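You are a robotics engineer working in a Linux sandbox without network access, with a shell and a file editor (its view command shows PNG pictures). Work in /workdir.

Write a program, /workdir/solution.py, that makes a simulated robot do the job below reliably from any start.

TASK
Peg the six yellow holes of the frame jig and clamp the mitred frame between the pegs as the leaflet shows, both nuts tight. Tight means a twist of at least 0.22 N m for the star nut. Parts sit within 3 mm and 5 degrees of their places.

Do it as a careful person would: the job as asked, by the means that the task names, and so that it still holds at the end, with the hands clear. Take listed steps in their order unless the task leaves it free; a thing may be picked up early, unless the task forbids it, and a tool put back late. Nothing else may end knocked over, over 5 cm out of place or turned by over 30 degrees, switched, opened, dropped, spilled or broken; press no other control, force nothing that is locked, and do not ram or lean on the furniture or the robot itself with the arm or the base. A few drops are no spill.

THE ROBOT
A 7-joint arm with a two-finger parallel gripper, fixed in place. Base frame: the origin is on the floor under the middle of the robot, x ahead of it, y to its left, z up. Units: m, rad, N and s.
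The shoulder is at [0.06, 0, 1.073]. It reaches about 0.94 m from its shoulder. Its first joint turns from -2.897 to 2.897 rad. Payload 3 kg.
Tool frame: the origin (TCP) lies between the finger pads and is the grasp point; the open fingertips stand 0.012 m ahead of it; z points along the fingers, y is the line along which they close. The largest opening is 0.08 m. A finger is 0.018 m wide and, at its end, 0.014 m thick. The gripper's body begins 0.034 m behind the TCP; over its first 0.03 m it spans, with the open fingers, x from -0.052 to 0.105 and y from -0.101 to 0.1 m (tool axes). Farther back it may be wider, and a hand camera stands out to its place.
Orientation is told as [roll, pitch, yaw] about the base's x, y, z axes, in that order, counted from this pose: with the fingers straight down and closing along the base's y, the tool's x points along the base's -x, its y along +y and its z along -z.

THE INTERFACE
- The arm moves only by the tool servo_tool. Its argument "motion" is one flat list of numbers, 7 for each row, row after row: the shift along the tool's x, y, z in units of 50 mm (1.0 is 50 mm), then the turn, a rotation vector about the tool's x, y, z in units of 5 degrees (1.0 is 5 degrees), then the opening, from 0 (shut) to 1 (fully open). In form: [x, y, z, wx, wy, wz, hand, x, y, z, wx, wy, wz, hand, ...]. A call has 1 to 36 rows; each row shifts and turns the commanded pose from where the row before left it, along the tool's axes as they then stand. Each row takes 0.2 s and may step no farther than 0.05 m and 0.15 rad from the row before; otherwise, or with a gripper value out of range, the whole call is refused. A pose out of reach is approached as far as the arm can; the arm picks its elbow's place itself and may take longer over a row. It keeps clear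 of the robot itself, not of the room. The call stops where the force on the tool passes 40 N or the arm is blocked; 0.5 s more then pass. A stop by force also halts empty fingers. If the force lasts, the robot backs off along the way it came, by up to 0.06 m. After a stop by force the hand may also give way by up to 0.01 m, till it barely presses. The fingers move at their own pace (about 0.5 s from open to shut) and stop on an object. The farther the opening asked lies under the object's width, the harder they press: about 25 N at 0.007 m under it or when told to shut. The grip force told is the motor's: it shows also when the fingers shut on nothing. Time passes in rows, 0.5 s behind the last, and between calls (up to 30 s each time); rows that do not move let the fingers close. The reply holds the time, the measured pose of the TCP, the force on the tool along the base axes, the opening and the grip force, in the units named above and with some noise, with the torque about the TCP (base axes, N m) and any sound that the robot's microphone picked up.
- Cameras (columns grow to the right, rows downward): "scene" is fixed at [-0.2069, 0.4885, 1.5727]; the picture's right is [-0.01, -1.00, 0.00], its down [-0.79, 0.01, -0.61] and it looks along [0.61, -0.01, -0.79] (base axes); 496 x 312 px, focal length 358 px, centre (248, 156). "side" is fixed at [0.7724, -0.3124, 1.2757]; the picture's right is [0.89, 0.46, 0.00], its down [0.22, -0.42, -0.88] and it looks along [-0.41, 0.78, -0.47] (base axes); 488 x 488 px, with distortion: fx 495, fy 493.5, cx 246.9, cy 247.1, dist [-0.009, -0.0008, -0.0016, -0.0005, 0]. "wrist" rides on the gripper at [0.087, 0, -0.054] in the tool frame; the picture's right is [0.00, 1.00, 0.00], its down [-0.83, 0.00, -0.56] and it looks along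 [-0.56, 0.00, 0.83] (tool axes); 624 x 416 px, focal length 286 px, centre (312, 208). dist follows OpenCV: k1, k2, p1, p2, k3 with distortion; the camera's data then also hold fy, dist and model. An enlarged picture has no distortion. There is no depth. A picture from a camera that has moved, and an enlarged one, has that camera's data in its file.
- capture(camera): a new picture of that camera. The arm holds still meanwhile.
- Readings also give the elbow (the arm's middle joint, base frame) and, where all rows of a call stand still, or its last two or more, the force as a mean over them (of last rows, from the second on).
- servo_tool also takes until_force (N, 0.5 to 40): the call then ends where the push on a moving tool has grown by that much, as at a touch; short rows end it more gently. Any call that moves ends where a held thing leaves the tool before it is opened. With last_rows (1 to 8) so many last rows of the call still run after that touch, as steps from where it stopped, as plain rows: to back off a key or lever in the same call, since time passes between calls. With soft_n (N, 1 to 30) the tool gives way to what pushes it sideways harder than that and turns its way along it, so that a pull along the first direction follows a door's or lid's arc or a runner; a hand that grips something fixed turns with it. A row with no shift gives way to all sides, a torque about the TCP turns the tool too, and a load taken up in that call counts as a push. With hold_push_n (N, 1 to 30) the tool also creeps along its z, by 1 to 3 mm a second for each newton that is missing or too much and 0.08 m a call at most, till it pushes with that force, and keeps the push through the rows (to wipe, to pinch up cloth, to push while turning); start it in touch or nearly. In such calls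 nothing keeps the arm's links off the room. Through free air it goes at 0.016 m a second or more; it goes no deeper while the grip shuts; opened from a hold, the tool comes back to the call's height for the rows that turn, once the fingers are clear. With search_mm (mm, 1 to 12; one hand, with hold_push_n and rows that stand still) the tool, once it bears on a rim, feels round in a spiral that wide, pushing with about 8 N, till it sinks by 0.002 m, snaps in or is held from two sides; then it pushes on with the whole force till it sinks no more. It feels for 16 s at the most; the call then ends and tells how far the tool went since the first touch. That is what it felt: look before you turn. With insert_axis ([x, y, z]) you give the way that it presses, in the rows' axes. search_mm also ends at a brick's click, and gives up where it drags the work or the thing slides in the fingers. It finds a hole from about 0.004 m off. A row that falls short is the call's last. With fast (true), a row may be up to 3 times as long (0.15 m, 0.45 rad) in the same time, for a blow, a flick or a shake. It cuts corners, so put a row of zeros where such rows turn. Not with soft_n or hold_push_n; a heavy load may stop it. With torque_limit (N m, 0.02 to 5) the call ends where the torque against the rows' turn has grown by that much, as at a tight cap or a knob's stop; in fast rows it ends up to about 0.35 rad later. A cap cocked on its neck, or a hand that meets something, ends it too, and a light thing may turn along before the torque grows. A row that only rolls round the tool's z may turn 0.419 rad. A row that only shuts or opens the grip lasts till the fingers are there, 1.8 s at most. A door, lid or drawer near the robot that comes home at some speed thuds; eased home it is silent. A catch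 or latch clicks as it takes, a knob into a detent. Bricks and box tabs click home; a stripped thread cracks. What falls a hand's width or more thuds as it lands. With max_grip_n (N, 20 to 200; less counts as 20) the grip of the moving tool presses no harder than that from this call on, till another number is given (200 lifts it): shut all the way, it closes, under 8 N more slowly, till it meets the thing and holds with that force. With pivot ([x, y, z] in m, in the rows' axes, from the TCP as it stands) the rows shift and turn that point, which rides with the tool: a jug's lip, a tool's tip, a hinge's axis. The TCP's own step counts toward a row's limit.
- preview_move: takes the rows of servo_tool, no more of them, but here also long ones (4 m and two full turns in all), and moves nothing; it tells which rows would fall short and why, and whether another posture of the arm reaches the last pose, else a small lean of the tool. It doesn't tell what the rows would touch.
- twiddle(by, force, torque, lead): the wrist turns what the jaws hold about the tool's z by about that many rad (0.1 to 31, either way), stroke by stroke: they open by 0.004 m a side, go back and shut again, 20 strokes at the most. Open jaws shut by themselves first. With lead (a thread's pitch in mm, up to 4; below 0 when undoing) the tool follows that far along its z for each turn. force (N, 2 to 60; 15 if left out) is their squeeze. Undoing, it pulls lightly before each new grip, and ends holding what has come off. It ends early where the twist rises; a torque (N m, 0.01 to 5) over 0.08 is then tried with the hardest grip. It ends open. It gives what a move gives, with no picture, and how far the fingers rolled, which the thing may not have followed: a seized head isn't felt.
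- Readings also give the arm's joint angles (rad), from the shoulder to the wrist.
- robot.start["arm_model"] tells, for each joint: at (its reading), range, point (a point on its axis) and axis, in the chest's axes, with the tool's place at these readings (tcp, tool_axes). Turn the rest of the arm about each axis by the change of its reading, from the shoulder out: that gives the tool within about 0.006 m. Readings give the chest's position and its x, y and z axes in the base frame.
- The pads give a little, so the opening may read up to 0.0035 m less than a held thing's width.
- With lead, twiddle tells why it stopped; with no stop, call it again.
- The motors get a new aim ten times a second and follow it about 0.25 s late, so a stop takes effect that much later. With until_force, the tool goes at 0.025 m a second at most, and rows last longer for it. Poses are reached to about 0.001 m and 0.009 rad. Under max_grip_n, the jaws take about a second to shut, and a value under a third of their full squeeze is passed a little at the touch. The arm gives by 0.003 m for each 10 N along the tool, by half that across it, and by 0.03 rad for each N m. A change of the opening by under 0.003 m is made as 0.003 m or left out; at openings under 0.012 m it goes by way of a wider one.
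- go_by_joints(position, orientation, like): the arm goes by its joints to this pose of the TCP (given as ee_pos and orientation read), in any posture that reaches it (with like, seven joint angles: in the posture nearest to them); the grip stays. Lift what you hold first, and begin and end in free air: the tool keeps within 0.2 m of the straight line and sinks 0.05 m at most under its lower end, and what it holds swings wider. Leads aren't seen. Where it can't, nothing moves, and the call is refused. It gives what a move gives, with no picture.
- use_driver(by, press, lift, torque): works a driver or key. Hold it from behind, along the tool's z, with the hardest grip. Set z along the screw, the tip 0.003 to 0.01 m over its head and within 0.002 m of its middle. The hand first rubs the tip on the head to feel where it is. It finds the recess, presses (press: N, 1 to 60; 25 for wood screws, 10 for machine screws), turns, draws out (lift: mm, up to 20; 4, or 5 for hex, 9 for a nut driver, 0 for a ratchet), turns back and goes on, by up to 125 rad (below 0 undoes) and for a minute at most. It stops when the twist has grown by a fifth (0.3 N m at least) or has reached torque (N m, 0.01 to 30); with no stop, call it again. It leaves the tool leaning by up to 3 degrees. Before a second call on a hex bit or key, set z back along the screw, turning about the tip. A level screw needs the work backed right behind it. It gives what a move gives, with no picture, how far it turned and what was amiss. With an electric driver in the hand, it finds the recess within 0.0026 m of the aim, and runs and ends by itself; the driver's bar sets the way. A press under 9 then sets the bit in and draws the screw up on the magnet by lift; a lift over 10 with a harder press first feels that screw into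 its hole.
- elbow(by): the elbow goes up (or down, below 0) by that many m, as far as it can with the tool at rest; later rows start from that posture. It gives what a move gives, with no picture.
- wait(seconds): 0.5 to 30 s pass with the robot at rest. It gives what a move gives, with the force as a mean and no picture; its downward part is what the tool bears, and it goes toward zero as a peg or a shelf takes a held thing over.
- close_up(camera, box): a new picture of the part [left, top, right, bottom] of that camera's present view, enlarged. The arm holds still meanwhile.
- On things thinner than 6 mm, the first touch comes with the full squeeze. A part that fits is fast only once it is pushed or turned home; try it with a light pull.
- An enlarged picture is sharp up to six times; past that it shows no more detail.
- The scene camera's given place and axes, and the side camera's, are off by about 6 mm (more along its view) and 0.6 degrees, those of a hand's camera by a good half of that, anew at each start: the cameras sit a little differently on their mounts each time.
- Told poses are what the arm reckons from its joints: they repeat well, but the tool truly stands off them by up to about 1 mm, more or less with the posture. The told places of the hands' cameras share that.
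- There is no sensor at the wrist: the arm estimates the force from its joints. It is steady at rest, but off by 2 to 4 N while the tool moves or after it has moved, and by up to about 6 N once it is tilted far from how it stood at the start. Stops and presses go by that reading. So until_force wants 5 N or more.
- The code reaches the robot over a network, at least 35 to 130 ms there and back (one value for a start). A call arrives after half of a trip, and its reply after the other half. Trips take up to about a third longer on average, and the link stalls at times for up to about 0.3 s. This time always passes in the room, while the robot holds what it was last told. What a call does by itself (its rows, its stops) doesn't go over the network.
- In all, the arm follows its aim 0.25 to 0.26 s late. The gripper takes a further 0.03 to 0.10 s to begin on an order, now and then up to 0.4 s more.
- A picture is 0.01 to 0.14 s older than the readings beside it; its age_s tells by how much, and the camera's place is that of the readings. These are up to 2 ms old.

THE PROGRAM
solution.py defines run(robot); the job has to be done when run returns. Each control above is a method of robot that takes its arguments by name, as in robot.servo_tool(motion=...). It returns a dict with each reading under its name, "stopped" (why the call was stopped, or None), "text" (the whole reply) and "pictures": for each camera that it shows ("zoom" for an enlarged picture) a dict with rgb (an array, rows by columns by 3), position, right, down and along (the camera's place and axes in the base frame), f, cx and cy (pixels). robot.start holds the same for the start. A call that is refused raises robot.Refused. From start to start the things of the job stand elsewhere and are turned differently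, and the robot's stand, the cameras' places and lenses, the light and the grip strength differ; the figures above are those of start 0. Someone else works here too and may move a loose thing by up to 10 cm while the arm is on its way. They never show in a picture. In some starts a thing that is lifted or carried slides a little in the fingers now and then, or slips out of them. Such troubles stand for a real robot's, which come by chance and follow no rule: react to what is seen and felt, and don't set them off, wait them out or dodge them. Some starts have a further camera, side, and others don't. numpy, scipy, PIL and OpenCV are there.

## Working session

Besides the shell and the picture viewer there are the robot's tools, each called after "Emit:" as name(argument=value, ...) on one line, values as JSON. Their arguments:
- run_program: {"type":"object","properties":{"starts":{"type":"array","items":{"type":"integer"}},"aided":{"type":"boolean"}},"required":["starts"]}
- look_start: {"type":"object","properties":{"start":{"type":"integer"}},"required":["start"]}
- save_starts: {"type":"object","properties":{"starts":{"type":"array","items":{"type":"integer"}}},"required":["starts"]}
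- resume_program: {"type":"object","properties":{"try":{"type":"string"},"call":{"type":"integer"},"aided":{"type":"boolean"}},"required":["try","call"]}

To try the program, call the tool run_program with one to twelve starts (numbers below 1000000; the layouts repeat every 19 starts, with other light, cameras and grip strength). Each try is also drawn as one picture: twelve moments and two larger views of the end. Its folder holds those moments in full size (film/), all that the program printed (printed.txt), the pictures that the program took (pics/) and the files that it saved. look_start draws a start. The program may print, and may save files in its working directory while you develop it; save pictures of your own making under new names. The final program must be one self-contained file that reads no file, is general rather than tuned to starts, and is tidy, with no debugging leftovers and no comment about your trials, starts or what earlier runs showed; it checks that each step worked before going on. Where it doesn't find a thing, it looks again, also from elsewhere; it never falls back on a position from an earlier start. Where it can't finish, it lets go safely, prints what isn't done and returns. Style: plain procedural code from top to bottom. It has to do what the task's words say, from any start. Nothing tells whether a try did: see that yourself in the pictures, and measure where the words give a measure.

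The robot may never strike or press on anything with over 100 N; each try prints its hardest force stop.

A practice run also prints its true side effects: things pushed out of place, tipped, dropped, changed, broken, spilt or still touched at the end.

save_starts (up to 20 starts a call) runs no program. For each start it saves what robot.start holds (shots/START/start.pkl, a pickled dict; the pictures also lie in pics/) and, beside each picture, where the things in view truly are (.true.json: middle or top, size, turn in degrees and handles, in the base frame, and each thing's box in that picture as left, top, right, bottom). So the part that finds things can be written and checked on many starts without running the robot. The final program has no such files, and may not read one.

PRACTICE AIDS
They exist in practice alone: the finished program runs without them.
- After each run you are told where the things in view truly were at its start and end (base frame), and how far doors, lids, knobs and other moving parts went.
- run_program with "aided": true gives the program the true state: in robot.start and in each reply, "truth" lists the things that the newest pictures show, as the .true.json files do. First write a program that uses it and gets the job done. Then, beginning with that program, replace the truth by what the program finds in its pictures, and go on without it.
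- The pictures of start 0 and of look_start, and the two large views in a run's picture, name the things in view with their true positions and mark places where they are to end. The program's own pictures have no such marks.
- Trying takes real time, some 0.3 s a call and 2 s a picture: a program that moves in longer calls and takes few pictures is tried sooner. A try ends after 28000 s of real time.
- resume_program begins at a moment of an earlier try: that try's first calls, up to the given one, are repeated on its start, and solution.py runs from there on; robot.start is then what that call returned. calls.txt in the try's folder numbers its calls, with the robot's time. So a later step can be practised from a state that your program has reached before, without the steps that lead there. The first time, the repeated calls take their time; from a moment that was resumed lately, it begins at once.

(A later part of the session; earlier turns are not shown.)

Emit:
run_program(starts=[24,25,26,27,28,29,30,31,32,33,34,35])

```text
start 24: the program ran to its end; ended at 667 s after 254 calls; force stops 0; side effects: none; picture: runs/031_start24/film.png
truly, at the start (base frame, m): locating peg middle [0.297, 0.488, 0.772], turned -45.0 degrees; locating peg middle [0.331, 0.522, 0.772], turned -45.0 degrees; locating peg middle [0.365, 0.556, 0.772], turned -45.0 degrees; locating peg middle [0.399, 0.59, 0.772], turned -45.0 degrees; locating peg middle [0.433, 0.624, 0.772], turned -45.0 degrees; locating peg middle [0.467, 0.658, 0.772], turned -45.0 degrees; long mitred tube middle [0.46, 0.742, 0.75], turned 45.0 degrees; long mitred tube middle [0.392, 0.749, 0.75], turned 56.0 degrees; short mitred tube middle [0.263, 0.53, 0.75], turned 49.0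 degrees; short mitred tube middle [0.226, 0.582, 0.75], turned 34.0 degrees; clamp bridge middle [0.504, 0.253, 0.748], turned 50.0 degrees; clamp bridge middle [0.79, 0.399, 0.748], turned -52.0 degrees; star nut middle [0.672, 0.318, 0.751], turned -42.0 degrees; star nut middle [0.764, 0.264, 0.751], turned 29.0 degrees
truly, at the end (base frame, m): locating peg middle [0.445, 0.431, 0.788], turned -44.0 degrees; locating peg middle [0.587, 0.361, 0.788], turned -44.0 degrees; locating peg middle [0.552, 0.538, 0.788], turned -45.0 degrees; locating peg middle [0.481, 0.538, 0.788], turned -45.0 degrees; locating peg middle [0.516, 0.361, 0.788], turned -45.0 degrees; locating peg middle [0.622, 0.467, 0.788], turned -46.0 degrees; long mitred tube middle [0.497, 0.412, 0.79], turned -45.0 degrees; long mitred tube middle [0.571, 0.486, 0.79], turned 135.0 degrees; short mitred tube middle [0.479, 0.504, 0.79], turned -135.0 degrees; short mitred tube middle [0.588, 0.394, 0.79], turned 45.0 degrees; clamp bridge middle [0.562, 0.421, 0.808], turned 135.0 degrees; clamp bridge middle [0.505, 0.477, 0.808], turned -45.0 degrees; star nut middle [0.562, 0.421, 0.827], turned -94.0 degrees; star nut middle [0.506, 0.477, 0.827], turned 35.0 degrees; leaflet middle [0.813, 0.638, 0.873], turned -45.0 degrees; pointed upright middle [0.73, 0.15, 0.752], turned -45.0 degrees
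truly, parts that move: left fixture clamp lever turns from 0 (shut) to 98 (open) degrees: 98 at the start, 98 to 98 on the way, 98 at the end; left fixture clamp plunger slides from -1 (shut) to 14 (open) mm: 12.1 at the start, 12.1 to 12.1 on the way, 12.1 at the end
The frame is clamped in the jig and both nuts are tight.

start 25: the program ran to its end; ended at 788 s after 300 calls; force stops 1, the hardest at 40 N; side effects: none; picture: runs/031_start25/film.png
truly, at the start (base frame, m): locating peg middle [0.191, 0.453, 0.772], turned -45.0 degrees; locating peg middle [0.225, 0.486, 0.772], turned -45.0 degrees; locating peg middle [0.259, 0.52, 0.772], turned -45.0 degrees; locating peg middle [0.293, 0.554, 0.772], turned -45.0 degrees; locating peg middle [0.327, 0.588, 0.772], turned -45.0 degrees; locating peg middle [0.361, 0.622, 0.772], turned -45.0 degrees; long mitred tube middle [0.304, 0.651, 0.75], turned 43.0 degrees; long mitred tube middle [0.277, 0.708, 0.75], turned 42.0 degrees; short mitred tube middle [0.28, 0.333, 0.75], turned -39.0 degrees; short mitred tube middle [0.127, 0.562, 0.75], turned 59.0 degrees; clamp bridge middle [0.734, 0.281, 0.748], turned -123.0 degrees; clamp bridge middle [0.382, 0.242, 0.748], turned 79.0 degrees; star nut middle [0.586, 0.286, 0.751], turned -36.0 degrees; star nut middle [0.632, 0.213, 0.751], turned -32.0 degrees
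truly, at the end (base frame, m): locating peg middle [0.481, 0.325, 0.788], turned -45.0 degrees; locating peg middle [0.446, 0.502, 0.788], turned -45.0 degrees; locating peg middle [0.375, 0.502, 0.788], turned -43.0 degrees; locating peg middle [0.339, 0.396, 0.788], turned -46.0 degrees; locating peg middle [0.516, 0.431, 0.788], turned -45.0 degrees; locating peg middle [0.41, 0.325, 0.788], turned -44.0 degrees; long mitred tube middle [0.39, 0.377, 0.79], turned -45.0 degrees; long mitred tube middle [0.465, 0.451, 0.79], turned 135.0 degrees; short mitred tube middle [0.373, 0.469, 0.79], turned -135.0 degrees; short mitred tube middle [0.482, 0.359, 0.79], turned 45.0 degrees; clamp bridge middle [0.4, 0.442, 0.808], turned -45.0 degrees; clamp bridge middle [0.456, 0.386, 0.808], turned 135.0 degrees; star nut middle [0.456, 0.385, 0.827], turned -31.0 degrees; star nut middle [0.4, 0.442, 0.827], turned -25.0 degrees; leaflet middle [0.67, 0.553, 0.873], turned -46.0 degrees; pointed upright middle [0.624, 0.115, 0.752], turned -45.0 degrees
truly, parts that move: left fixture clamp lever turns from 0 (shut) to 98 (open) degrees: 98 at the start, 98 to 98 on the way, 98 at the end; left fixture clamp plunger slides from -1 (shut) to 14 (open) mm: 12.1 at the start, 12.1 to 12.1 on the way, 12.1 at the end
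Trying again: the bridge slipped out of the fingers.
The frame is clamped in the jig and both nuts are tight.

start 26: the program ran to its end; ended at 754 s after 277 calls; force stops 0; side effects: none; picture: runs/031_start26/film.png
truly, at the start (base frame, m): locating peg middle [0.226, 0.417, 0.772], turned -45.0 degrees; locating peg middle [0.26, 0.451, 0.772], turned -45.0 degrees; locating peg middle [0.294, 0.485, 0.772], turned -45.0 degrees; locating peg middle [0.328, 0.519, 0.772], turned -45.0 degrees; locating peg middle [0.362, 0.553, 0.772], turned -45.0 degrees; locating peg middle [0.396, 0.587, 0.772], turned -45.0 degrees; long mitred tube middle [0.415, 0.695, 0.75], turned 121.0 degrees; long mitred tube middle [0.54, 0.529, 0.75], turned -81.0 degrees; short mitred tube middle [0.189, 0.474, 0.75], turned 54.0 degrees; short mitred tube middle [0.295, 0.305, 0.75], turned -51.0 degrees; clamp bridge middle [0.557, 0.17, 0.748], turned 12.0 degrees; clamp bridge middle [0.407, 0.203, 0.748], turned -8.0 degrees; star nut middle [0.682, 0.312, 0.751], turned -73.0 degrees; star nut middle [0.734, 0.254, 0.751], turned -59.0 degrees; grill rod middle [0.124, 0.583, 0.76], turned 45.0 degrees; grill rod middle [0.095, 0.612, 0.76], turned 45.0 degrees
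truly, at the end (base frame, m): locating peg middle [0.375, 0.361, 0.788], turned -45.0 degrees; locating peg middle [0.552, 0.396, 0.788], turned -45.0 degrees; locating peg middle [0.516, 0.29, 0.788], turned -44.0 degrees; locating peg middle [0.41, 0.467, 0.788], turned -45.0 degrees; locating peg middle [0.481, 0.467, 0.788], turned -44.0 degrees; locating peg middle [0.445, 0.29, 0.788], turned -45.0 degrees; long mitred tube middle [0.5, 0.415, 0.79], turned 135.0 degrees; long mitred tube middle [0.426, 0.341, 0.79], turned -45.0 degrees; short mitred tube middle [0.518, 0.323, 0.79], turned 45.0 degrees; short mitred tube middle [0.409, 0.433, 0.79], turned -135.0 degrees; clamp bridge middle [0.435, 0.406, 0.808], turned -45.0 degrees; clamp bridge middle [0.491, 0.35, 0.808], turned -45.0 degrees; star nut middle [0.491, 0.35, 0.827], turned -94.0 degrees; star nut middle [0.435, 0.407, 0.827], turned -88.0 degrees; leaflet middle [0.728, 0.618, 0.873], turned -43.0 degrees; pointed upright middle [0.659, 0.08, 0.752], turned -45.0 degrees
truly, parts that move: left fixture clamp lever turns from 0 (shut) to 98 (open) degrees: 98 at the start, 98 to 98 on the way, 98 at the end; welding arm turns from 0 (shut) to 50 (open) degrees: 0 at the start, 0 to 0 on the way, 0 at the end; left fixture clamp plunger slides from -1 (shut) to 14 (open) mm: 12.1 at the start, 12.1 to 12.1 on the way, 12.1 at the end
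Trying again: the long tube is not where it was.
The frame is clamped in the jig and both nuts are tight.

start 27: the program ran to its end; ended at 680 s after 247 calls; force stops 0; side effects: none; picture: runs/031_start27/film.png
truly, at the start (base frame, m): locating peg middle [0.226, 0.417, 0.772], turned -45.0 degrees; locating peg middle [0.26, 0.451, 0.772], turned -45.0 degrees; locating peg middle [0.294, 0.485, 0.772], turned -45.0 degrees; locating peg middle [0.328, 0.519, 0.772], turned -45.0 degrees; locating peg middle [0.362, 0.553, 0.772], turned -45.0 degrees; locating peg middle [0.396, 0.587, 0.772], turned -45.0 degrees; long mitred tube middle [0.317, 0.603, 0.75], turned 49.0 degrees; long mitred tube middle [0.282, 0.655, 0.75], turned 32.0 degrees; short mitred tube middle [0.172, 0.477, 0.75], turned 51.0 degrees; short mitred tube middle [0.157, 0.542, 0.75], turned -135.0 degrees; clamp bridge middle [0.584, 0.086, 0.748], turned -60.0 degrees; clamp bridge middle [0.548, 0.189, 0.748], turned 5.0 degrees; star nut middle [0.639, 0.267, 0.751], turned -23.0 degrees; star nut middle [0.73, 0.227, 0.751], turned -46.0 degrees; left fixture clamp lever middle [0.747, -0.047, 0.892], turned to 98.0 degrees (shut 0.0, open 98.0); left fixture clamp plunger middle [0.787, -0.029, 0.892], slid to 0.0121 (shut -0.001, open 0.014)
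truly, at the end (base frame, m): locating peg middle [0.481, 0.467, 0.788], turned -45.0 degrees; locating peg middle [0.516, 0.29, 0.788], turned -46.0 degrees; locating peg middle [0.375, 0.36, 0.788], turned -46.0 degrees; locating peg middle [0.552, 0.396, 0.788], turned -43.0 degrees; locating peg middle [0.445, 0.29, 0.788], turned -45.0 degrees; locating peg middle [0.41, 0.467, 0.788], turned -45.0 degrees; long mitred tube middle [0.5, 0.416, 0.79], turned 135.0 degrees; long mitred tube middle [0.425, 0.341, 0.79], turned -45.0 degrees; short mitred tube middle [0.517, 0.323, 0.79], turned 45.0 degrees; short mitred tube middle [0.408, 0.433, 0.79], turned -135.0 degrees; clamp bridge middle [0.435, 0.407, 0.808], turned -45.0 degrees; clamp bridge middle [0.491, 0.349, 0.808], turned -45.0 degrees; star nut middle [0.435, 0.407, 0.827], turned -85.0 degrees; star nut middle [0.491, 0.35, 0.827], turned -91.0 degrees; leaflet middle [0.606, 0.641, 0.873], turned -51.0 degrees; pointed upright middle [0.659, 0.08, 0.752], turned -45.0 degrees
truly, parts that move: left fixture clamp lever turns from 0 (shut) to 98 (open) degrees: 98 at the start, 98 to 98 on the way, 98 at the end; left fixture clamp plunger slides from -1 (shut) to 14 (open) mm: 12.1 at the start, 12.1 to 12.1 on the way, 12.1 at the end
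The frame is clamped in the jig and both nuts are tight.

start 28: the program ran to its end; ended at 690 s after 259 calls; force stops 0; side effects: none; picture: runs/031_start28/film.png
truly, at the start (base frame, m): locating peg middle [0.455, 0.235, 0.772], turned -90.0 degrees; locating peg middle [0.503, 0.235, 0.772], turned -90.0 degrees; locating peg middle [0.551, 0.235, 0.772], turned -90.0 degrees; locating peg middle [0.599, 0.235, 0.772], turned -90.0 degrees; locating peg middle [0.647, 0.235, 0.772], turned -90.0 degrees; locating peg middle [0.695, 0.235, 0.772], turned -90.0 degrees; long mitred tube middle [0.715, 0.295, 0.75], turned -168.0 degrees; long mitred tube middle [0.647, 0.368, 0.75], turned 2.0 degrees; short mitred tube middle [0.487, 0.306, 0.75], turned -13.0 degrees; short mitred tube middle [0.456, 0.106, 0.75], turned -115.0 degrees; clamp bridge middle [0.433, -0.055, 0.748], turned -20.0 degrees; clamp bridge middle [0.546, -0.183, 0.748], turned -168.0 degrees; star nut middle [0.689, -0.116, 0.751], turned 112.0 degrees; star nut middle [0.66, -0.191, 0.751], turned -111.0 degrees; grill rod middle [0.5, 0.425, 0.76], turned 0.0 degrees
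truly, at the end (base frame, m): locating peg middle [0.52, 0.09, 0.788], turned -90.0 degrees; locating peg middle [0.67, 0.09, 0.788], turned -90.0 degrees; locating peg middle [0.62, 0.14, 0.788], turned -90.0 degrees; locating peg middle [0.57, -0.06, 0.788], turned -90.0 degrees; locating peg middle [0.67, -0.01, 0.788], turned -90.0 degrees; locating peg middle [0.52, -0.01, 0.788], turned -90.0 degrees; long mitred tube middle [0.543, 0.04, 0.79], turned -90.0 degrees; long mitred tube middle [0.648, 0.04, 0.79], turned 90.0 degrees; short mitred tube middle [0.595, -0.037, 0.79], turned 0.0 degrees; short mitred tube middle [0.595, 0.117, 0.79], turned -180.0 degrees; clamp bridge middle [0.595, 0.08, 0.808], turned -90.0 degrees; clamp bridge middle [0.595, 0.001, 0.808], turned -90.0 degrees; star nut middle [0.595, 0.0, 0.827], turned 44.0 degrees; star nut middle [0.595, 0.08, 0.827], turned -132.0 degrees; leaflet middle [0.893, -0.057, 0.873], turned -103.0 degrees; pointed upright middle [0.522, -0.31, 0.752], turned -90.0 degrees
truly, parts that move: left fixture clamp lever turns from 0 (shut) to 98 (open) degrees: 98 at the start, 98 to 98 on the way, 98 at the end; left fixture clamp plunger slides from -1 (shut) to 14 (open) mm: 12.1 at the start, 12.1 to 12.1 on the way, 12.1 at the end
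The frame is clamped in the jig and both nuts are tight.

start 29: the program ran to its end; ended at 758 s after 282 calls; force stops 0; side effects: none; picture: runs/031_start29/film.png
truly, at the start (base frame, m): locating peg middle [0.156, 0.559, 0.772], turned -45.0 degrees; locating peg middle [0.19, 0.593, 0.772], turned -45.0 degrees; locating peg middle [0.223, 0.626, 0.772], turned -45.0 degrees; locating peg middle [0.257, 0.66, 0.772], turned -45.0 degrees; locating peg middle [0.291, 0.694, 0.772], turned -45.0 degrees; locating peg middle [0.325, 0.728, 0.772], turned -45.0 degrees; long mitred tube middle [0.328, 0.825, 0.75], turned 49.0 degrees; long mitred tube middle [0.201, 0.805, 0.75], turned 54.0 degrees; short mitred tube middle [0.147, 0.641, 0.75], turned 51.0 degrees; short mitred tube middle [0.068, 0.664, 0.75], turned 29.0 degrees; clamp bridge middle [0.517, 0.302, 0.748], turned 20.0 degrees; clamp bridge middle [0.582, 0.494, 0.748], turned -140.0 degrees; star nut middle [0.562, 0.429, 0.751], turned -82.0 degrees; star nut middle [0.571, 0.348, 0.751], turned -40.0 degrees; pointed upright middle [0.589, 0.221, 0.752], turned -45.0 degrees; left fixture clamp lever middle [0.676, 0.095, 0.892], turned to 98.0 degrees (shut 0.0, open 98.0)
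truly, at the end (base frame, m): locating peg middle [0.304, 0.502, 0.788], turned -45.0 degrees; locating peg middle [0.339, 0.608, 0.788], turned -45.0 degrees; locating peg middle [0.375, 0.431, 0.788], turned -44.0 degrees; locating peg middle [0.446, 0.431, 0.788], turned -45.0 degrees; locating peg middle [0.41, 0.608, 0.788], turned -45.0 degrees; locating peg middle [0.481, 0.537, 0.788], turned -45.0 degrees; long mitred tube middle [0.355, 0.482, 0.79], turned -45.0 degrees; long mitred tube middle [0.429, 0.557, 0.79], turned 135.0 degrees; short mitred tube middle [0.447, 0.465, 0.79], turned 45.0 degrees; short mitred tube middle [0.338, 0.575, 0.79], turned -135.0 degrees; clamp bridge middle [0.364, 0.548, 0.808], turned 135.0 degrees; clamp bridge middle [0.42, 0.492, 0.808], turned -45.0 degrees; star nut middle [0.421, 0.491, 0.827], turned -143.0 degrees; star nut middle [0.364, 0.548, 0.827], turned -86.0 degrees; leaflet middle [0.62, 0.714, 0.873], turned -60.0 degrees; pointed upright middle [0.589, 0.221, 0.752], turned -45.0 degrees
truly, parts that move: left fixture clamp lever turns from 0 (shut) to 98 (open) degrees: 98 at the start, 98 to 98 on the way, 98 at the end; left fixture clamp plunger slides from -1 (shut) to 14 (open) mm: 12.1 at the start, 12.1 to 12.1 on the way, 12.1 at the end
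The frame is clamped in the jig and both nuts are tight.

start 30: the program ran to its end; ended at 810 s after 299 calls; force stops 0; side effects: none; picture: runs/031_start30/film.png
truly, at the start (base frame, m): locating peg middle [0.226, 0.488, 0.772], turned -45.0 degrees; locating peg middle [0.26, 0.522, 0.772], turned -45.0 degrees; locating peg middle [0.294, 0.556, 0.772], turned -45.0 degrees; locating peg middle [0.328, 0.59, 0.772], turned -45.0 degrees; locating peg middle [0.362, 0.624, 0.772], turned -45.0 degrees; locating peg middle [0.396, 0.658, 0.772], turned -45.0 degrees; long mitred tube middle [0.552, 0.577, 0.75], turned -52.0 degrees; long mitred tube middle [0.345, 0.749, 0.75], turned 69.0 degrees; short mitred tube middle [0.269, 0.384, 0.75], turned 152.0 degrees; short mitred tube middle [0.144, 0.56, 0.75], turned 178.0 degrees; clamp bridge middle [0.744, 0.363, 0.748], turned -179.0 degrees; clamp bridge middle [0.418, 0.295, 0.748], turned -128.0 degrees; star nut middle [0.672, 0.454, 0.751], turned -37.0 degrees; star nut middle [0.606, 0.345, 0.751], turned -29.0 degrees; grill rod middle [0.124, 0.654, 0.76], turned 45.0 degrees; grill rod middle [0.095, 0.682, 0.76], turned 45.0 degrees
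truly, at the end (base frame, m): locating peg middle [0.375, 0.431, 0.788], turned -45.0 degrees; locating peg middle [0.41, 0.537, 0.788], turned -44.0 degrees; locating peg middle [0.516, 0.361, 0.788], turned -45.0 degrees; locating peg middle [0.481, 0.538, 0.788], turned -45.0 degrees; locating peg middle [0.552, 0.467, 0.788], turned -44.0 degrees; locating peg middle [0.445, 0.361, 0.788], turned -44.0 degrees; long mitred tube middle [0.426, 0.413, 0.79], turned -45.0 degrees; long mitred tube middle [0.5, 0.487, 0.79], turned 135.0 degrees; short mitred tube middle [0.409, 0.504, 0.79], turned -135.0 degrees; short mitred tube middle [0.517, 0.395, 0.79], turned 45.0 degrees; clamp bridge middle [0.491, 0.421, 0.808], turned 135.0 degrees; clamp bridge middle [0.435, 0.477, 0.808], turned -45.0 degrees; star nut middle [0.491, 0.421, 0.827], turned -93.0 degrees; star nut middle [0.435, 0.477, 0.827], turned -91.0 degrees; leaflet middle [0.657, 0.751, 0.873], turned -42.0 degrees; pointed upright middle [0.659, 0.15, 0.752], turned -45.0 degrees
truly, parts that move: left fixture clamp lever turns from 0 (shut) to 98 (open) degrees: 98 at the start, 98 to 98 on the way, 98 at the end; left fixture clamp plunger slides from -1 (shut) to 14 (open) mm: 12.1 at the start, 12.1 to 12.1 on the way, 12.1 at the end
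Trying again: the short tube slipped out of the fingers.
The frame is clamped in the jig and both nuts are tight.

start 31: the program ran to its end; ended at 770 s after 278 calls; force stops 0; side effects: none; picture: runs/031_start31/film.png
truly, at the start (base frame, m): locating peg middle [0.191, 0.523, 0.772], turned -45.0 degrees; locating peg middle [0.225, 0.557, 0.772], turned -45.0 degrees; locating peg middle [0.259, 0.591, 0.772], turned -45.0 degrees; locating peg middle [0.293, 0.625, 0.772], turned -45.0 degrees; locating peg middle [0.327, 0.659, 0.772], turned -45.0 degrees; locating peg middle [0.361, 0.693, 0.772], turned -45.0 degrees; long mitred tube middle [0.273, 0.775, 0.75], turned -103.0 degrees; long mitred tube middle [0.428, 0.704, 0.75], turned -52.0 degrees; short mitred tube middle [0.136, 0.616, 0.75], turned 46.0 degrees; short mitred tube middle [0.095, 0.645, 0.75], turned 43.0 degrees; clamp bridge middle [0.563, 0.287, 0.748], turned 37.0 degrees; clamp bridge middle [0.349, 0.297, 0.748], turned -154.0 degrees; star nut middle [0.625, 0.445, 0.751], turned -50.0 degrees; star nut middle [0.629, 0.348, 0.751], turned 152.0 degrees; grill rod middle [0.088, 0.689, 0.76], turned 45.0 degrees; grill rod middle [0.06, 0.718, 0.76], turned 45.0 degrees
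truly, at the end (base frame, m): locating peg middle [0.481, 0.396, 0.788], turned -44.0 degrees; locating peg middle [0.516, 0.502, 0.788], turned -45.0 degrees; locating peg middle [0.375, 0.573, 0.788], turned -45.0 degrees; locating peg middle [0.41, 0.396, 0.788], turned -45.0 degrees; locating peg middle [0.446, 0.573, 0.788], turned -45.0 degrees; locating peg middle [0.339, 0.467, 0.788], turned -44.0 degrees; long mitred tube middle [0.465, 0.521, 0.79], turned 135.0 degrees; long mitred tube middle [0.391, 0.447, 0.79], turned -45.0 degrees; short mitred tube middle [0.482, 0.429, 0.79], turned 45.0 degrees; short mitred tube middle [0.373, 0.539, 0.79], turned -135.0 degrees; clamp bridge middle [0.399, 0.513, 0.808], turned 135.0 degrees; clamp bridge middle [0.456, 0.456, 0.808], turned 135.0 degrees; star nut middle [0.4, 0.513, 0.827], turned -92.0 degrees; star nut middle [0.456, 0.456, 0.827], turned 87.0 degrees; leaflet middle [0.709, 0.691, 0.873], turned -41.0 degrees; pointed upright middle [0.624, 0.186, 0.752], turned -45.0 degrees
truly, parts that move: left fixture clamp lever turns from 0 (shut) to 98 (open) degrees: 98 at the start, 98 to 98 on the way, 98 at the end; left fixture clamp plunger slides from -1 (shut) to 14 (open) mm: 12.1 at the start, 12.1 to 12.1 on the way, 12.1 at the end
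Trying again: the bridge is not where it was.
The frame is clamped in the jig and both nuts are tight.

start 32: the program ran to its end; ended at 780 s after 289 calls; force stops 0; side effects: none; picture: runs/031_start32/film.png
truly, at the start (base frame, m): locating peg middle [0.191, 0.453, 0.772], turned -45.0 degrees; locating peg middle [0.225, 0.486, 0.772], turned -45.0 degrees; locating peg middle [0.259, 0.52, 0.772], turned -45.0 degrees; locating peg middle [0.293, 0.554, 0.772], turned -45.0 degrees; locating peg middle [0.327, 0.588, 0.772], turned -45.0 degrees; locating peg middle [0.361, 0.622, 0.772], turned -45.0 degrees; long mitred tube middle [0.344, 0.697, 0.75], turned 42.0 degrees; long mitred tube middle [0.294, 0.748, 0.75], turned 42.0 degrees; short mitred tube middle [0.185, 0.577, 0.75], turned 64.0 degrees; short mitred tube middle [0.095, 0.572, 0.75], turned 42.0 degrees; clamp bridge middle [0.561, 0.205, 0.748], turned -147.0 degrees; clamp bridge middle [0.676, 0.386, 0.748], turned -152.0 degrees; star nut middle [0.598, 0.305, 0.751], turned -72.0 degrees; star nut middle [0.643, 0.231, 0.751], turned -39.0 degrees; grill rod middle [0.088, 0.619, 0.76], turned 45.0 degrees; grill rod middle [0.06, 0.647, 0.76], turned 45.0 degrees
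truly, at the end (base frame, m): locating peg middle [0.375, 0.502, 0.788], turned -44.0 degrees; locating peg middle [0.41, 0.325, 0.788], turned -45.0 degrees; locating peg middle [0.446, 0.502, 0.788], turned -44.0 degrees; locating peg middle [0.481, 0.325, 0.788], turned -45.0 degrees; locating peg middle [0.516, 0.432, 0.788], turned -45.0 degrees; locating peg middle [0.339, 0.396, 0.788], turned -45.0 degrees; long mitred tube middle [0.391, 0.376, 0.79], turned -45.0 degrees; long mitred tube middle [0.464, 0.452, 0.79], turned 135.0 degrees; short mitred tube middle [0.483, 0.36, 0.79], turned 45.0 degrees; short mitred tube middle [0.373, 0.469, 0.79], turned -135.0 degrees; clamp bridge middle [0.399, 0.442, 0.808], turned -45.0 degrees; clamp bridge middle [0.455, 0.386, 0.808], turned 135.0 degrees; star nut middle [0.4, 0.442, 0.827], turned -95.0 degrees; star nut middle [0.456, 0.385, 0.827], turned -110.0 degrees; leaflet middle [0.606, 0.744, 0.873], turned -44.0 degrees; pointed upright middle [0.624, 0.115, 0.752], turned -45.0 degrees
truly, parts that move: left fixture clamp lever turns from 0 (shut) to 98 (open) degrees: 98 at the start, 98 to 98 on the way, 98 at the end; welding arm turns from 0 (shut) to 50 (open) degrees: 0 at the start, 0 to 0 on the way, 0 at the end; left fixture clamp plunger slides from -1 (shut) to 14 (open) mm: 12.1 at the start, 12.1 to 12.1 on the way, 12.1 at the end
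Trying again: the short tube slipped out of the fingers.
Trying again: the short tube slipped out of the fingers.
The frame is clamped in the jig and both nuts are tight.

start 33: the program ran to its end; ended at 361 s after 223 calls; force stops 0; side effects: none; picture: runs/031_start33/film.png
truly, at the start (base frame, m): locating peg middle [0.405, 0.085, 0.772], turned -90.0 degrees; locating peg middle [0.453, 0.085, 0.772], turned -90.0 degrees; locating peg middle [0.501, 0.085, 0.772], turned -90.0 degrees; locating peg middle [0.549, 0.085, 0.772], turned -90.0 degrees; locating peg middle [0.597, 0.085, 0.772], turned -90.0 degrees; locating peg middle [0.645, 0.085, 0.772], turned -90.0 degrees; long mitred tube middle [0.636, 0.132, 0.75], turned 0.0 degrees; long mitred tube middle [0.597, 0.183, 0.75], turned -4.0 degrees; short mitred tube middle [0.403, -0.003, 0.75], turned -126.0 degrees; short mitred tube middle [0.445, 0.178, 0.75], turned -88.0 degrees; clamp bridge middle [0.454, -0.338, 0.748], turned -10.0 degrees; clamp bridge middle [0.685, -0.288, 0.748], turned 18.0 degrees; star nut middle [0.513, -0.302, 0.751], turned -81.0 degrees; star nut middle [0.603, -0.35, 0.751], turned -112.0 degrees; pointed upright middle [0.472, -0.46, 0.752], turned -90.0 degrees; left fixture clamp lever middle [0.445, -0.611, 0.892], turned to 98.0 degrees (shut 0.0, open 98.0)
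truly, at the end (base frame, m): locating peg middle [0.57, -0.01, 0.788], turned -91.0 degrees; locating peg middle [0.62, -0.06, 0.788], turned -90.0 degrees; locating peg middle [0.62, -0.16, 0.788], turned -89.0 degrees; locating peg middle [0.47, -0.06, 0.788], turned -90.0 degrees; locating peg middle [0.47, -0.16, 0.788], turned -90.0 degrees; locating peg middle [0.52, -0.21, 0.788], turned -89.0 degrees; long mitred tube middle [0.597, -0.111, 0.79], turned 90.0 degrees; long mitred tube middle [0.493, -0.111, 0.79], turned -89.0 degrees; short mitred tube middle [0.364, -0.128, 0.75], turned 90.0 degrees; short mitred tube middle [0.544, -0.032, 0.79], turned -180.0 degrees; clamp bridge middle [0.454, -0.338, 0.748], turned -10.0 degrees; clamp bridge middle [0.685, -0.288, 0.748], turned 18.0 degrees; star nut middle [0.513, -0.302, 0.751], turned -81.0 degrees; star nut middle [0.603, -0.35, 0.751], turned -112.0 degrees; pointed upright middle [0.472, -0.46, 0.752], turned -90.0 degrees; grill rod middle [0.45, 0.275, 0.76], turned 0.0 degrees
truly, parts that move: left fixture clamp lever turns from 0 (shut) to 98 (open) degrees: 98 at the start, 98 to 98 on the way, 98 at the end; left fixture clamp plunger slides from -1 (shut) to 14 (open) mm: 12.1 at the start, 12.1 to 12.1 on the way, 12.1 at the end
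Trying again: the arm did not get through.
Trying again: the arm did not get through.
Trying again: the arm did not get through.
Trying again: the arm did not get through.
Trying again: the arm did not get through.
Trying again: the arm did not get through.
Trying again: the arm did not get through.
Trying again: the arm did not get through.
Trying again: the arm did not get through.
Trying again: the arm did not get through.
Trying again: the arm did not get through.
Trying again: the arm did not get through.
Trying again: the arm did not get through.
Trying again: the arm did not get through.
Not done: the arm did not get through.

start 34: the program ran to its end; ended at 781 s after 297 calls; force stops 0; side effects: none; picture: runs/031_start34/film.png
truly, at the start (base frame, m): locating peg middle [0.156, 0.417, 0.772], turned -45.0 degrees; locating peg middle [0.19, 0.451, 0.772], turned -45.0 degrees; locating peg middle [0.223, 0.485, 0.772], turned -45.0 degrees; locating peg middle [0.257, 0.519, 0.772], turned -45.0 degrees; locating peg middle [0.291, 0.553, 0.772], turned -45.0 degrees; locating peg middle [0.325, 0.587, 0.772], turned -45.0 degrees; long mitred tube middle [0.243, 0.574, 0.75], turned 48.0 degrees; long mitred tube middle [0.183, 0.654, 0.75], turned -126.0 degrees; short mitred tube middle [0.267, 0.322, 0.75], turned -34.0 degrees; short mitred tube middle [0.369, 0.699, 0.75], turned 157.0 degrees; clamp bridge middle [0.393, 0.151, 0.748], turned 45.0 degrees; clamp bridge middle [0.724, 0.234, 0.748], turned -137.0 degrees; star nut middle [0.474, 0.214, 0.751], turned -139.0 degrees; star nut middle [0.572, 0.242, 0.751], turned -171.0 degrees; left fixture clamp lever middle [0.676, -0.047, 0.892], turned to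 98.0 degrees (shut 0.0, open 98.0); left fixture clamp plunger middle [0.716, -0.029, 0.892], slid to 0.0121 (shut -0.001, open 0.014)
truly, at the end (base frame, m): locating peg middle [0.339, 0.467, 0.788], turned -45.0 degrees; locating peg middle [0.481, 0.396, 0.788], turned -45.0 degrees; locating peg middle [0.375, 0.29, 0.788], turned -45.0 degrees; locating peg middle [0.41, 0.467, 0.788], turned -44.0 degrees; locating peg middle [0.446, 0.29, 0.788], turned -45.0 degrees; locating peg middle [0.304, 0.36, 0.788], turned -44.0 degrees; long mitred tube middle [0.429, 0.415, 0.79], turned 135.0 degrees; long mitred tube middle [0.355, 0.341, 0.79], turned -45.0 degrees; short mitred tube middle [0.447, 0.323, 0.79], turned 45.0 degrees; short mitred tube middle [0.337, 0.433, 0.79], turned -135.0 degrees; clamp bridge middle [0.364, 0.407, 0.808], turned 135.0 degrees; clamp bridge middle [0.421, 0.35, 0.808], turned 135.0 degrees; star nut middle [0.421, 0.35, 0.827], turned 151.0 degrees; star nut middle [0.364, 0.407, 0.827], turned 153.0 degrees; leaflet middle [0.634, 0.528, 0.873], turned -44.0 degrees
truly, parts that move: left fixture clamp lever turns from 0 (shut) to 98 (open) degrees: 98 at the start, 98 to 98 on the way, 98 at the end; left fixture clamp plunger slides from -1 (shut) to 14 (open) mm: 12.1 at the start, 12.1 to 12.1 on the way, 12.1 at the end
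Trying again: the long tube is not where it was.
The frame is clamped in the jig and both nuts are tight.

start 35: the program ran to its end; ended at 812 s after 311 calls; force stops 2, the hardest at 40 N; side effects: none; picture: runs/031_start35/film.png
truly, at the start (base frame, m): locating peg middle [0.156, 0.488, 0.772], turned -45.0 degrees; locating peg middle [0.19, 0.522, 0.772], turned -45.0 degrees; locating peg middle [0.223, 0.556, 0.772], turned -45.0 degrees; locating peg middle [0.257, 0.59, 0.772], turned -45.0 degrees; locating peg middle [0.291, 0.624, 0.772], turned -45.0 degrees; locating peg middle [0.325, 0.658, 0.772], turned -45.0 degrees; long mitred tube middle [0.269, 0.67, 0.75], turned 48.0 degrees; long mitred tube middle [0.23, 0.767, 0.75], turned -133.0 degrees; short mitred tube middle [0.126, 0.54, 0.75], turned 48.0 degrees; short mitred tube middle [0.125, 0.635, 0.75], turned -154.0 degrees; clamp bridge middle [0.302, 0.314, 0.748], turned -117.0 degrees; clamp bridge middle [0.454, 0.207, 0.748], turned -96.0 degrees; star nut middle [0.566, 0.312, 0.751], turned -46.0 degrees; star nut middle [0.654, 0.382, 0.751], turned -124.0 degrees; pointed upright middle [0.589, 0.15, 0.752], turned -45.0 degrees
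truly, at the end (base frame, m): locating peg middle [0.304, 0.431, 0.788], turned -44.0 degrees; locating peg middle [0.339, 0.538, 0.788], turned -41.0 degrees; locating peg middle [0.375, 0.361, 0.788], turned -45.0 degrees; locating peg middle [0.41, 0.537, 0.788], turned -44.0 degrees; locating peg middle [0.446, 0.361, 0.788], turned -45.0 degrees; locating peg middle [0.481, 0.467, 0.788], turned -43.0 degrees; long mitred tube middle [0.355, 0.412, 0.79], turned -45.0 degrees; long mitred tube middle [0.43, 0.486, 0.79], turned 135.0 degrees; short mitred tube middle [0.447, 0.394, 0.79], turned 45.0 degrees; short mitred tube middle [0.337, 0.504, 0.79], turned -135.0 degrees; clamp bridge middle [0.364, 0.477, 0.808], turned -45.0 degrees; clamp bridge middle [0.42, 0.421, 0.808], turned -45.0 degrees; star nut middle [0.421, 0.421, 0.827], turned -87.0 degrees; star nut middle [0.364, 0.477, 0.827], turned -153.0 degrees; leaflet middle [0.55, 0.697, 0.873], turned -41.0 degrees; pointed upright middle [0.589, 0.15, 0.752], turned -45.0 degrees
truly, parts that move: left fixture clamp lever turns from 0 (shut) to 98 (open) degrees: 98 at the start, 98 to 98 on the way, 98 at the end; left fixture clamp plunger slides from -1 (shut) to 14 (open) mm: 12.1 at the start, 12.1 to 12.1 on the way, 12.1 at the end
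Trying again: the fingers came down on something at the long tube.
The frame is clamped in the jig and both nuts are tight.
```

```bash
cd /workdir; grep -n "TROUBLE" runs/031_start33/log.txt | head -3; awk 'BEGIN{p=0} /NEXT short tube/{c++} c>=2{print}' runs/031_start33/log.txt | cut -c1-330 | head -50
```

```text
209:[189 t297] TROUBLE the arm did not get through
212:[191 t299] TROUBLE the arm did not get through
215:[193 t301] TROUBLE the arm did not get through
[150 t229] NEXT short tube real 299
[150 t229] PICK short tube (-288.5 -99.1 -30.5 0 0 1.8) grip (20 0 9 10.8 0 179.7) 0.03600000000000001
[151 t229]     servo 23  [0.446, 0.1579, 0.808] [0.003, -0.117, 1.607] F [-0.6, -0.3, -0.6] T [0.07, -0.06, -0.05] o 0.0363 J [0.24, 0.22, 0.16, 0.34]  
[152 t235] CONFIRM short tube 1 True (-1 0.9 -0.3 0 0 -0.1) 0.75 [0.84 0.91]
[153 t235]     servo 1  [0.4469, 0.1586, 0.7985] [0.003, -0.117, 1.606] F [-0.7, 0.3, -0.1] T [0.06, -0.17, 0.08] o 0.0363 J [0.24, 0.26, 0.16, 0.35]  
[154 t236]     servo 10 {'until_force': 8} [0.4474, 0.1585, 0.7578] [0.003, -0.117, 1.606] F [-1.3, -0.7, -0.2] T [0.17, -0.2, 0.1] o 0.0363 J [0.21, 0.4, 0.2, 0.36]  
[155 t238]     servo 1  [0.4476, 0.1587, 0.758] [-0.003, -0.12, 1.6] F [-1.1, -0.6, -0.7] T [0.05, -0.19, 0.03] o 0.0196 J [0.2, 0.4, 0.21, 0.37]  
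[156 t239]     servo 3  [0.4466, 0.159, 0.8072] [-0.003, -0.119, 1.601] F [-1.0, 0.6, -3.3] T [-0.01, -0.23, 0.08] o 0.0196 J [0.22, 0.22, 0.18, 0.34]  
[157 t240]     servo 19  [0.5239, -0.034, 0.8491] [0.0, -0.124, 0.0] F [0.0, -0.9, -0.7] T [0.15, -0.05, 0.08] o 0.0196 J [0.15, 0.18, -0.2, 0.16]  
[158 t245] HOLD short tube (1.9 0.4 0.9 0.1 -0.3 0) fits 4 0.93 0.94 jig (0.1 -0.3 0.1 -0.1 0 -0.1) part (-75.7 -2.2 61.1 0 -0.1 -90) 
[159 t245]     servo 2  [0.5216, -0.0325, 0.8434] [0.003, 0.012, -0.002] F [-0.4, 0.0, -2.0] T [-0.05, -0.03, 0.11] o 0.0196 J [0.17, 0.2, -0.22, 0.11]  
[160 t246]     servo 7 {'until_force': 8} [0.5222, -0.0323, 0.8202] [0.005, 0.012, -0.002] F [0.1, 0.3, -1.4] T [0.1, -0.11, 0.06] o 0.0196 J [0.15, 0.27, -0.2, 0.15]  
[161 t248]     servo 8  [0.5288, -0.0322, 0.8202] [0.0, 0.019, -0.002] F [-1.4, 0.1, -0.9] T [-0.13, -0.14, 0.1] o 0.0196 J [0.16, 0.28, -0.2, 0.14]  
[162 t250]     servo 6  [0.5297, -0.0331, 0.8272] [0.005, -0.26, -0.002] F [0.0, 0.6, -1.2] T [-0.09, 0.02, 0.09] o 0.0196 J [-0.04, 0.26, 0.04, 0.37]  
[163 t252]     servo 5 {'until_force': 8} [0.53, -0.0327, 0.8157] [-0.002, -0.262, 0.002] F [0.3, -0.6, -1.1] T [0.3, -0.11, 0.13] o 0.0196 J [-0.05, 0.3, 0.05, 0.38]  
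[164 t254]     servo 8  [0.5225, -0.0327, 0.8157] [-0.002, -0.264, 0.0] F [2.8, 1.1, -1.0] T [0.05, 0.01, 0.08] o 0.0196 J [-0.07, 0.29, 0.07, 0.38]  
[165 t256]     servo 8 {'until_force': 8} [0.5253, -0.0323, 0.798] [-0.002, -0.124, -0.002] F [0.3, 0.6, 0.1] T [0.1, -0.12, 0.01] o 0.0196 J [0.16, 0.34, -0.16, 0.37]  
[166 t258]     servo 1  [0.5253, -0.0323, 0.7979] [-0.002, -0.124, -0.002] F [0.0, 0.7, 0.5] T [0.11, -0.16, 0.03] o 0.0266 J [0.16, 0.34, -0.16, 0.37]  
[167 t259]     servo 3  [0.5249, -0.0325, 0.8471] [-0.002, -0.124, -0.002] F [-0.1, -0.2, -1.0] T [0.16, -0.09, 0.04] o 0.0266 J [0.27, 0.19, -0.3, 0.22]  
[168 t260] CHECK short tube 1 True (0 -1 -0.1 0 0 0.9) [np.float64(0.92), np.float64(0.9)] 
[168 t260] NEXT short tube real 337
[168 t260] PICK short tube (-106.9 -143.8 -30.5 0 0 -37.6) grip (36 0 9 22.4 0 178.6) 0.03600000000000001
[169 t260]     servo 15  [0.3788, -0.0321, 0.8087] [0.0, -0.253, 0.91] F [-0.9, -0.9, -2.2] T [0.09, -0.27, 0.09] o 0.0355 J [0.14, 0.08, -0.1, 1.39]  
[170 t265] CONFIRM short tube 1 True (-1.8 1.1 -0.1 0 0 1.7) 0.87 [0.94 0.73]
[171 t265]     servo 1  [0.3814, -0.0317, 0.7981] [-0.002, -0.255, 0.943] F [0.1, -1.0, -0.8] T [0.2, -0.17, 0.17] o 0.0355 J [0.14, 0.13, -0.09, 1.46]  
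[172 t266]     servo 10 {'until_force': 8} [0.3823, -0.0318, 0.7587] [0.002, -0.246, 0.943] F [-0.6, 0.1, 0.1] T [0.08, -0.22, 0.08] o 0.0355 J [0.13, 0.3, -0.08, 1.74]  
[173 t269]     servo 1  [0.3823, -0.0318, 0.7587] [0.002, -0.246, 0.941] F [-0.6, 0.1, -0.1] T [0.12, -0.23, 0.08] o 0.0196 J [0.13, 0.31, -0.08, 1.74]  
[174 t270]     servo 3  [0.3821, -0.0317, 0.8087] [0.0, -0.244, 0.943] F [-0.5, 0.6, -3.1] T [0.04, -0.14, 0.09] o 0.0196 J [0.14, 0.08, -0.1, 1.32]  
[174 t271] PUT short tube (-75 -175 -30 0 0 180)
[175 t271]     servo 27  [0.3699, 0.0004, 0.8089] [0.0, -0.244, -1.564] F [-1.4, 0.3, -0.8] T [-0.06, -0.08, 0.04] o 0.0196 J [0.52, 0.39, -0.26, 2.8]  
[176 t277] HOLD short tube (0.9 0.1 0.3 0 -0.3 0) fits 4 0.67 0.79 jig (-0.3 0.1 0 0 0 -0.1) part (-75 -175.2 19.8 -0.6 0 -179.6) 
[177 t277]     servo 1  [0.3705, -0.0002, 0.7985] [0.004, -0.251, -1.574] F [0.0, -0.9, 0.3] T [0.12, 0.01, 0.22] o 0.0196 J [0.47, 0.42, -0.2, 2.71]  
[178 t278]     servo 10 {'until_force': 8} [0.3702, -0.0001, 0.7586] [0.005, -0.249, -1.574] F [0.5, -1.3, 0.8] T [0.25, -0.16, 0.12] o 0.0196 J [0.46, 0.53, -0.15, 2.59] {'stopped': "stopped in row 10: the force on the tool changed by as much as was asked; the commanded pose now lies on the row's line, as far along as the tool 
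[179 t281]     servo 1  [0.3703, -0.0, 0.7586] [-0.002, -0.255, -1.572] F [0.0, -1.1, -0.1] T [0.22, -0.14, 0.24] o 0.0255 J [0.46, 0.54, -0.15, 2.6]  
[180 t282]     servo 3  [0.3705, 0.0002, 0.8082] [-0.002, -0.255, -1.572] F [-0.7, -0.3, -1.2] T [0.11, -0.08, 0.22] o 0.0255 J [0.37, 0.39, -0.08, 2.61]  
[180 t283] NEXT short tube real 361
[180 t283] PICK short tube (-75 -175 -30 0 0 180) grip (20 0 9 0 6.9 0) 0.036000000000000004
[181 t283]     servo 26  [0.3705, -0.0155, 0.8085] [0.0, 0.117, 1.574] F [-0.8, 0.5, -0.6] T [0.0, -0.21, 0.09] o 0.0355 J [-0.69, 0.49, 0.93, 2.04]  
[182 t289] CONFIRM short tube 1 True (-2.1 -0.1 -0.2 0 0 0.2) 0.88 [1. 1.]
[183 t289]     servo 1  [0.3698, -0.0175, 0.7985] [0.0, 0.117, 1.58] F [0.1, -0.6, -1.5] T [0.13, -0.2, 0.08] o 0.0355 J [-0.65, 0.5, 0.89, 1.99]  
[184 t290]     servo 10 {'until_force': 8} [0.3703, -0.0177, 0.7587] [0.0, 0.117, 1.578] F [-0.6, -0.5, -0.5] T [0.14, -0.1, 0.15] o 0.0355 J [-0.43, 0.55, 0.67, 1.8]  
[185 t292]     servo 1  [0.3703, -0.0176, 0.7587] [0.0, 0.117, 1.578] F [-0.9, -0.6, -0.4] T [0.11, -0.09, 0.16] o 0.0196 J [-0.43, 0.55, 0.67, 1.8]  
[186 t293]     servo 3  [0.37, -0.0171, 0.8083] [0.002, 0.117, 1.58] F [-0.8, 0.4, -1.6] T [0.05, -0.06, 0.06] o 0.0196 J [-0.65, 0.47, 0.89, 2.08]  
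[187 t294]     elbow 0 {'by': 0.2} [0.3702, -0.0171, 0.8089] [0.0, 0.117, 1.58] F [-0.4, 0.7, -0.6] T [-0.02, -0.09, 0.1] o 0.0196 J [-0.52, 0.41, 0.74, 2.2] {'out of reach, approached as far as the arm can': 'row 1'} 
[188 t296]     servo 19  [0.3692, -0.0173, 0.8303] [0.0, 0.119, 1.571] F [-0.8, -1.3, -3.0] T [0.15, -0.18, 0.04] o 0.0196 J [-0.74, 0.42, 0.97, 2.19] {'out of reach, approached as far as the arm can': 'row 1 (row 1: joint 6, 7 at its end (1 is at the shoulder); short by 0.009 m and 0.0 rad)'} 
[189 t296]     servo 2  [0.3694, -0.0172, 0.8302] [-0.002, 0.12, 1.571] F [-0.9, -0.8, -2.4] T [0.1, -0.22, 0.07] o 0.0196 J [-0.73, 0.42, 0.96, 2.19]  
[189 t297] TROUBLE the arm did not get through
[190 t297]     servo 3  [0.3694, -0.0174, 0.8333] [-0.014, 0.122, 1.569] F [-0.5, -0.4, -2.1] T [0.18, -0.18, -0.02] o 0.0196 J [-0.74, 0.4, 0.98, 2.2] {'out of reach, approached as far as the arm can': 'row 1 (row 1: joint 6, 7 at its end (1 is at the shoulder); short by 0.014 m and 0.0 rad)'} 
[191 t298]     servo 2  [0.3693, -0.0173, 0.8333] [-0.014, 0.122, 1.569] F [-0.5, -0.6, -2.1] T [0.2, -0.18, -0.02] o 0.0196 J [-0.74, 0.4, 0.98, 2.2]  
[191 t299] TROUBLE the arm did not get through
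```

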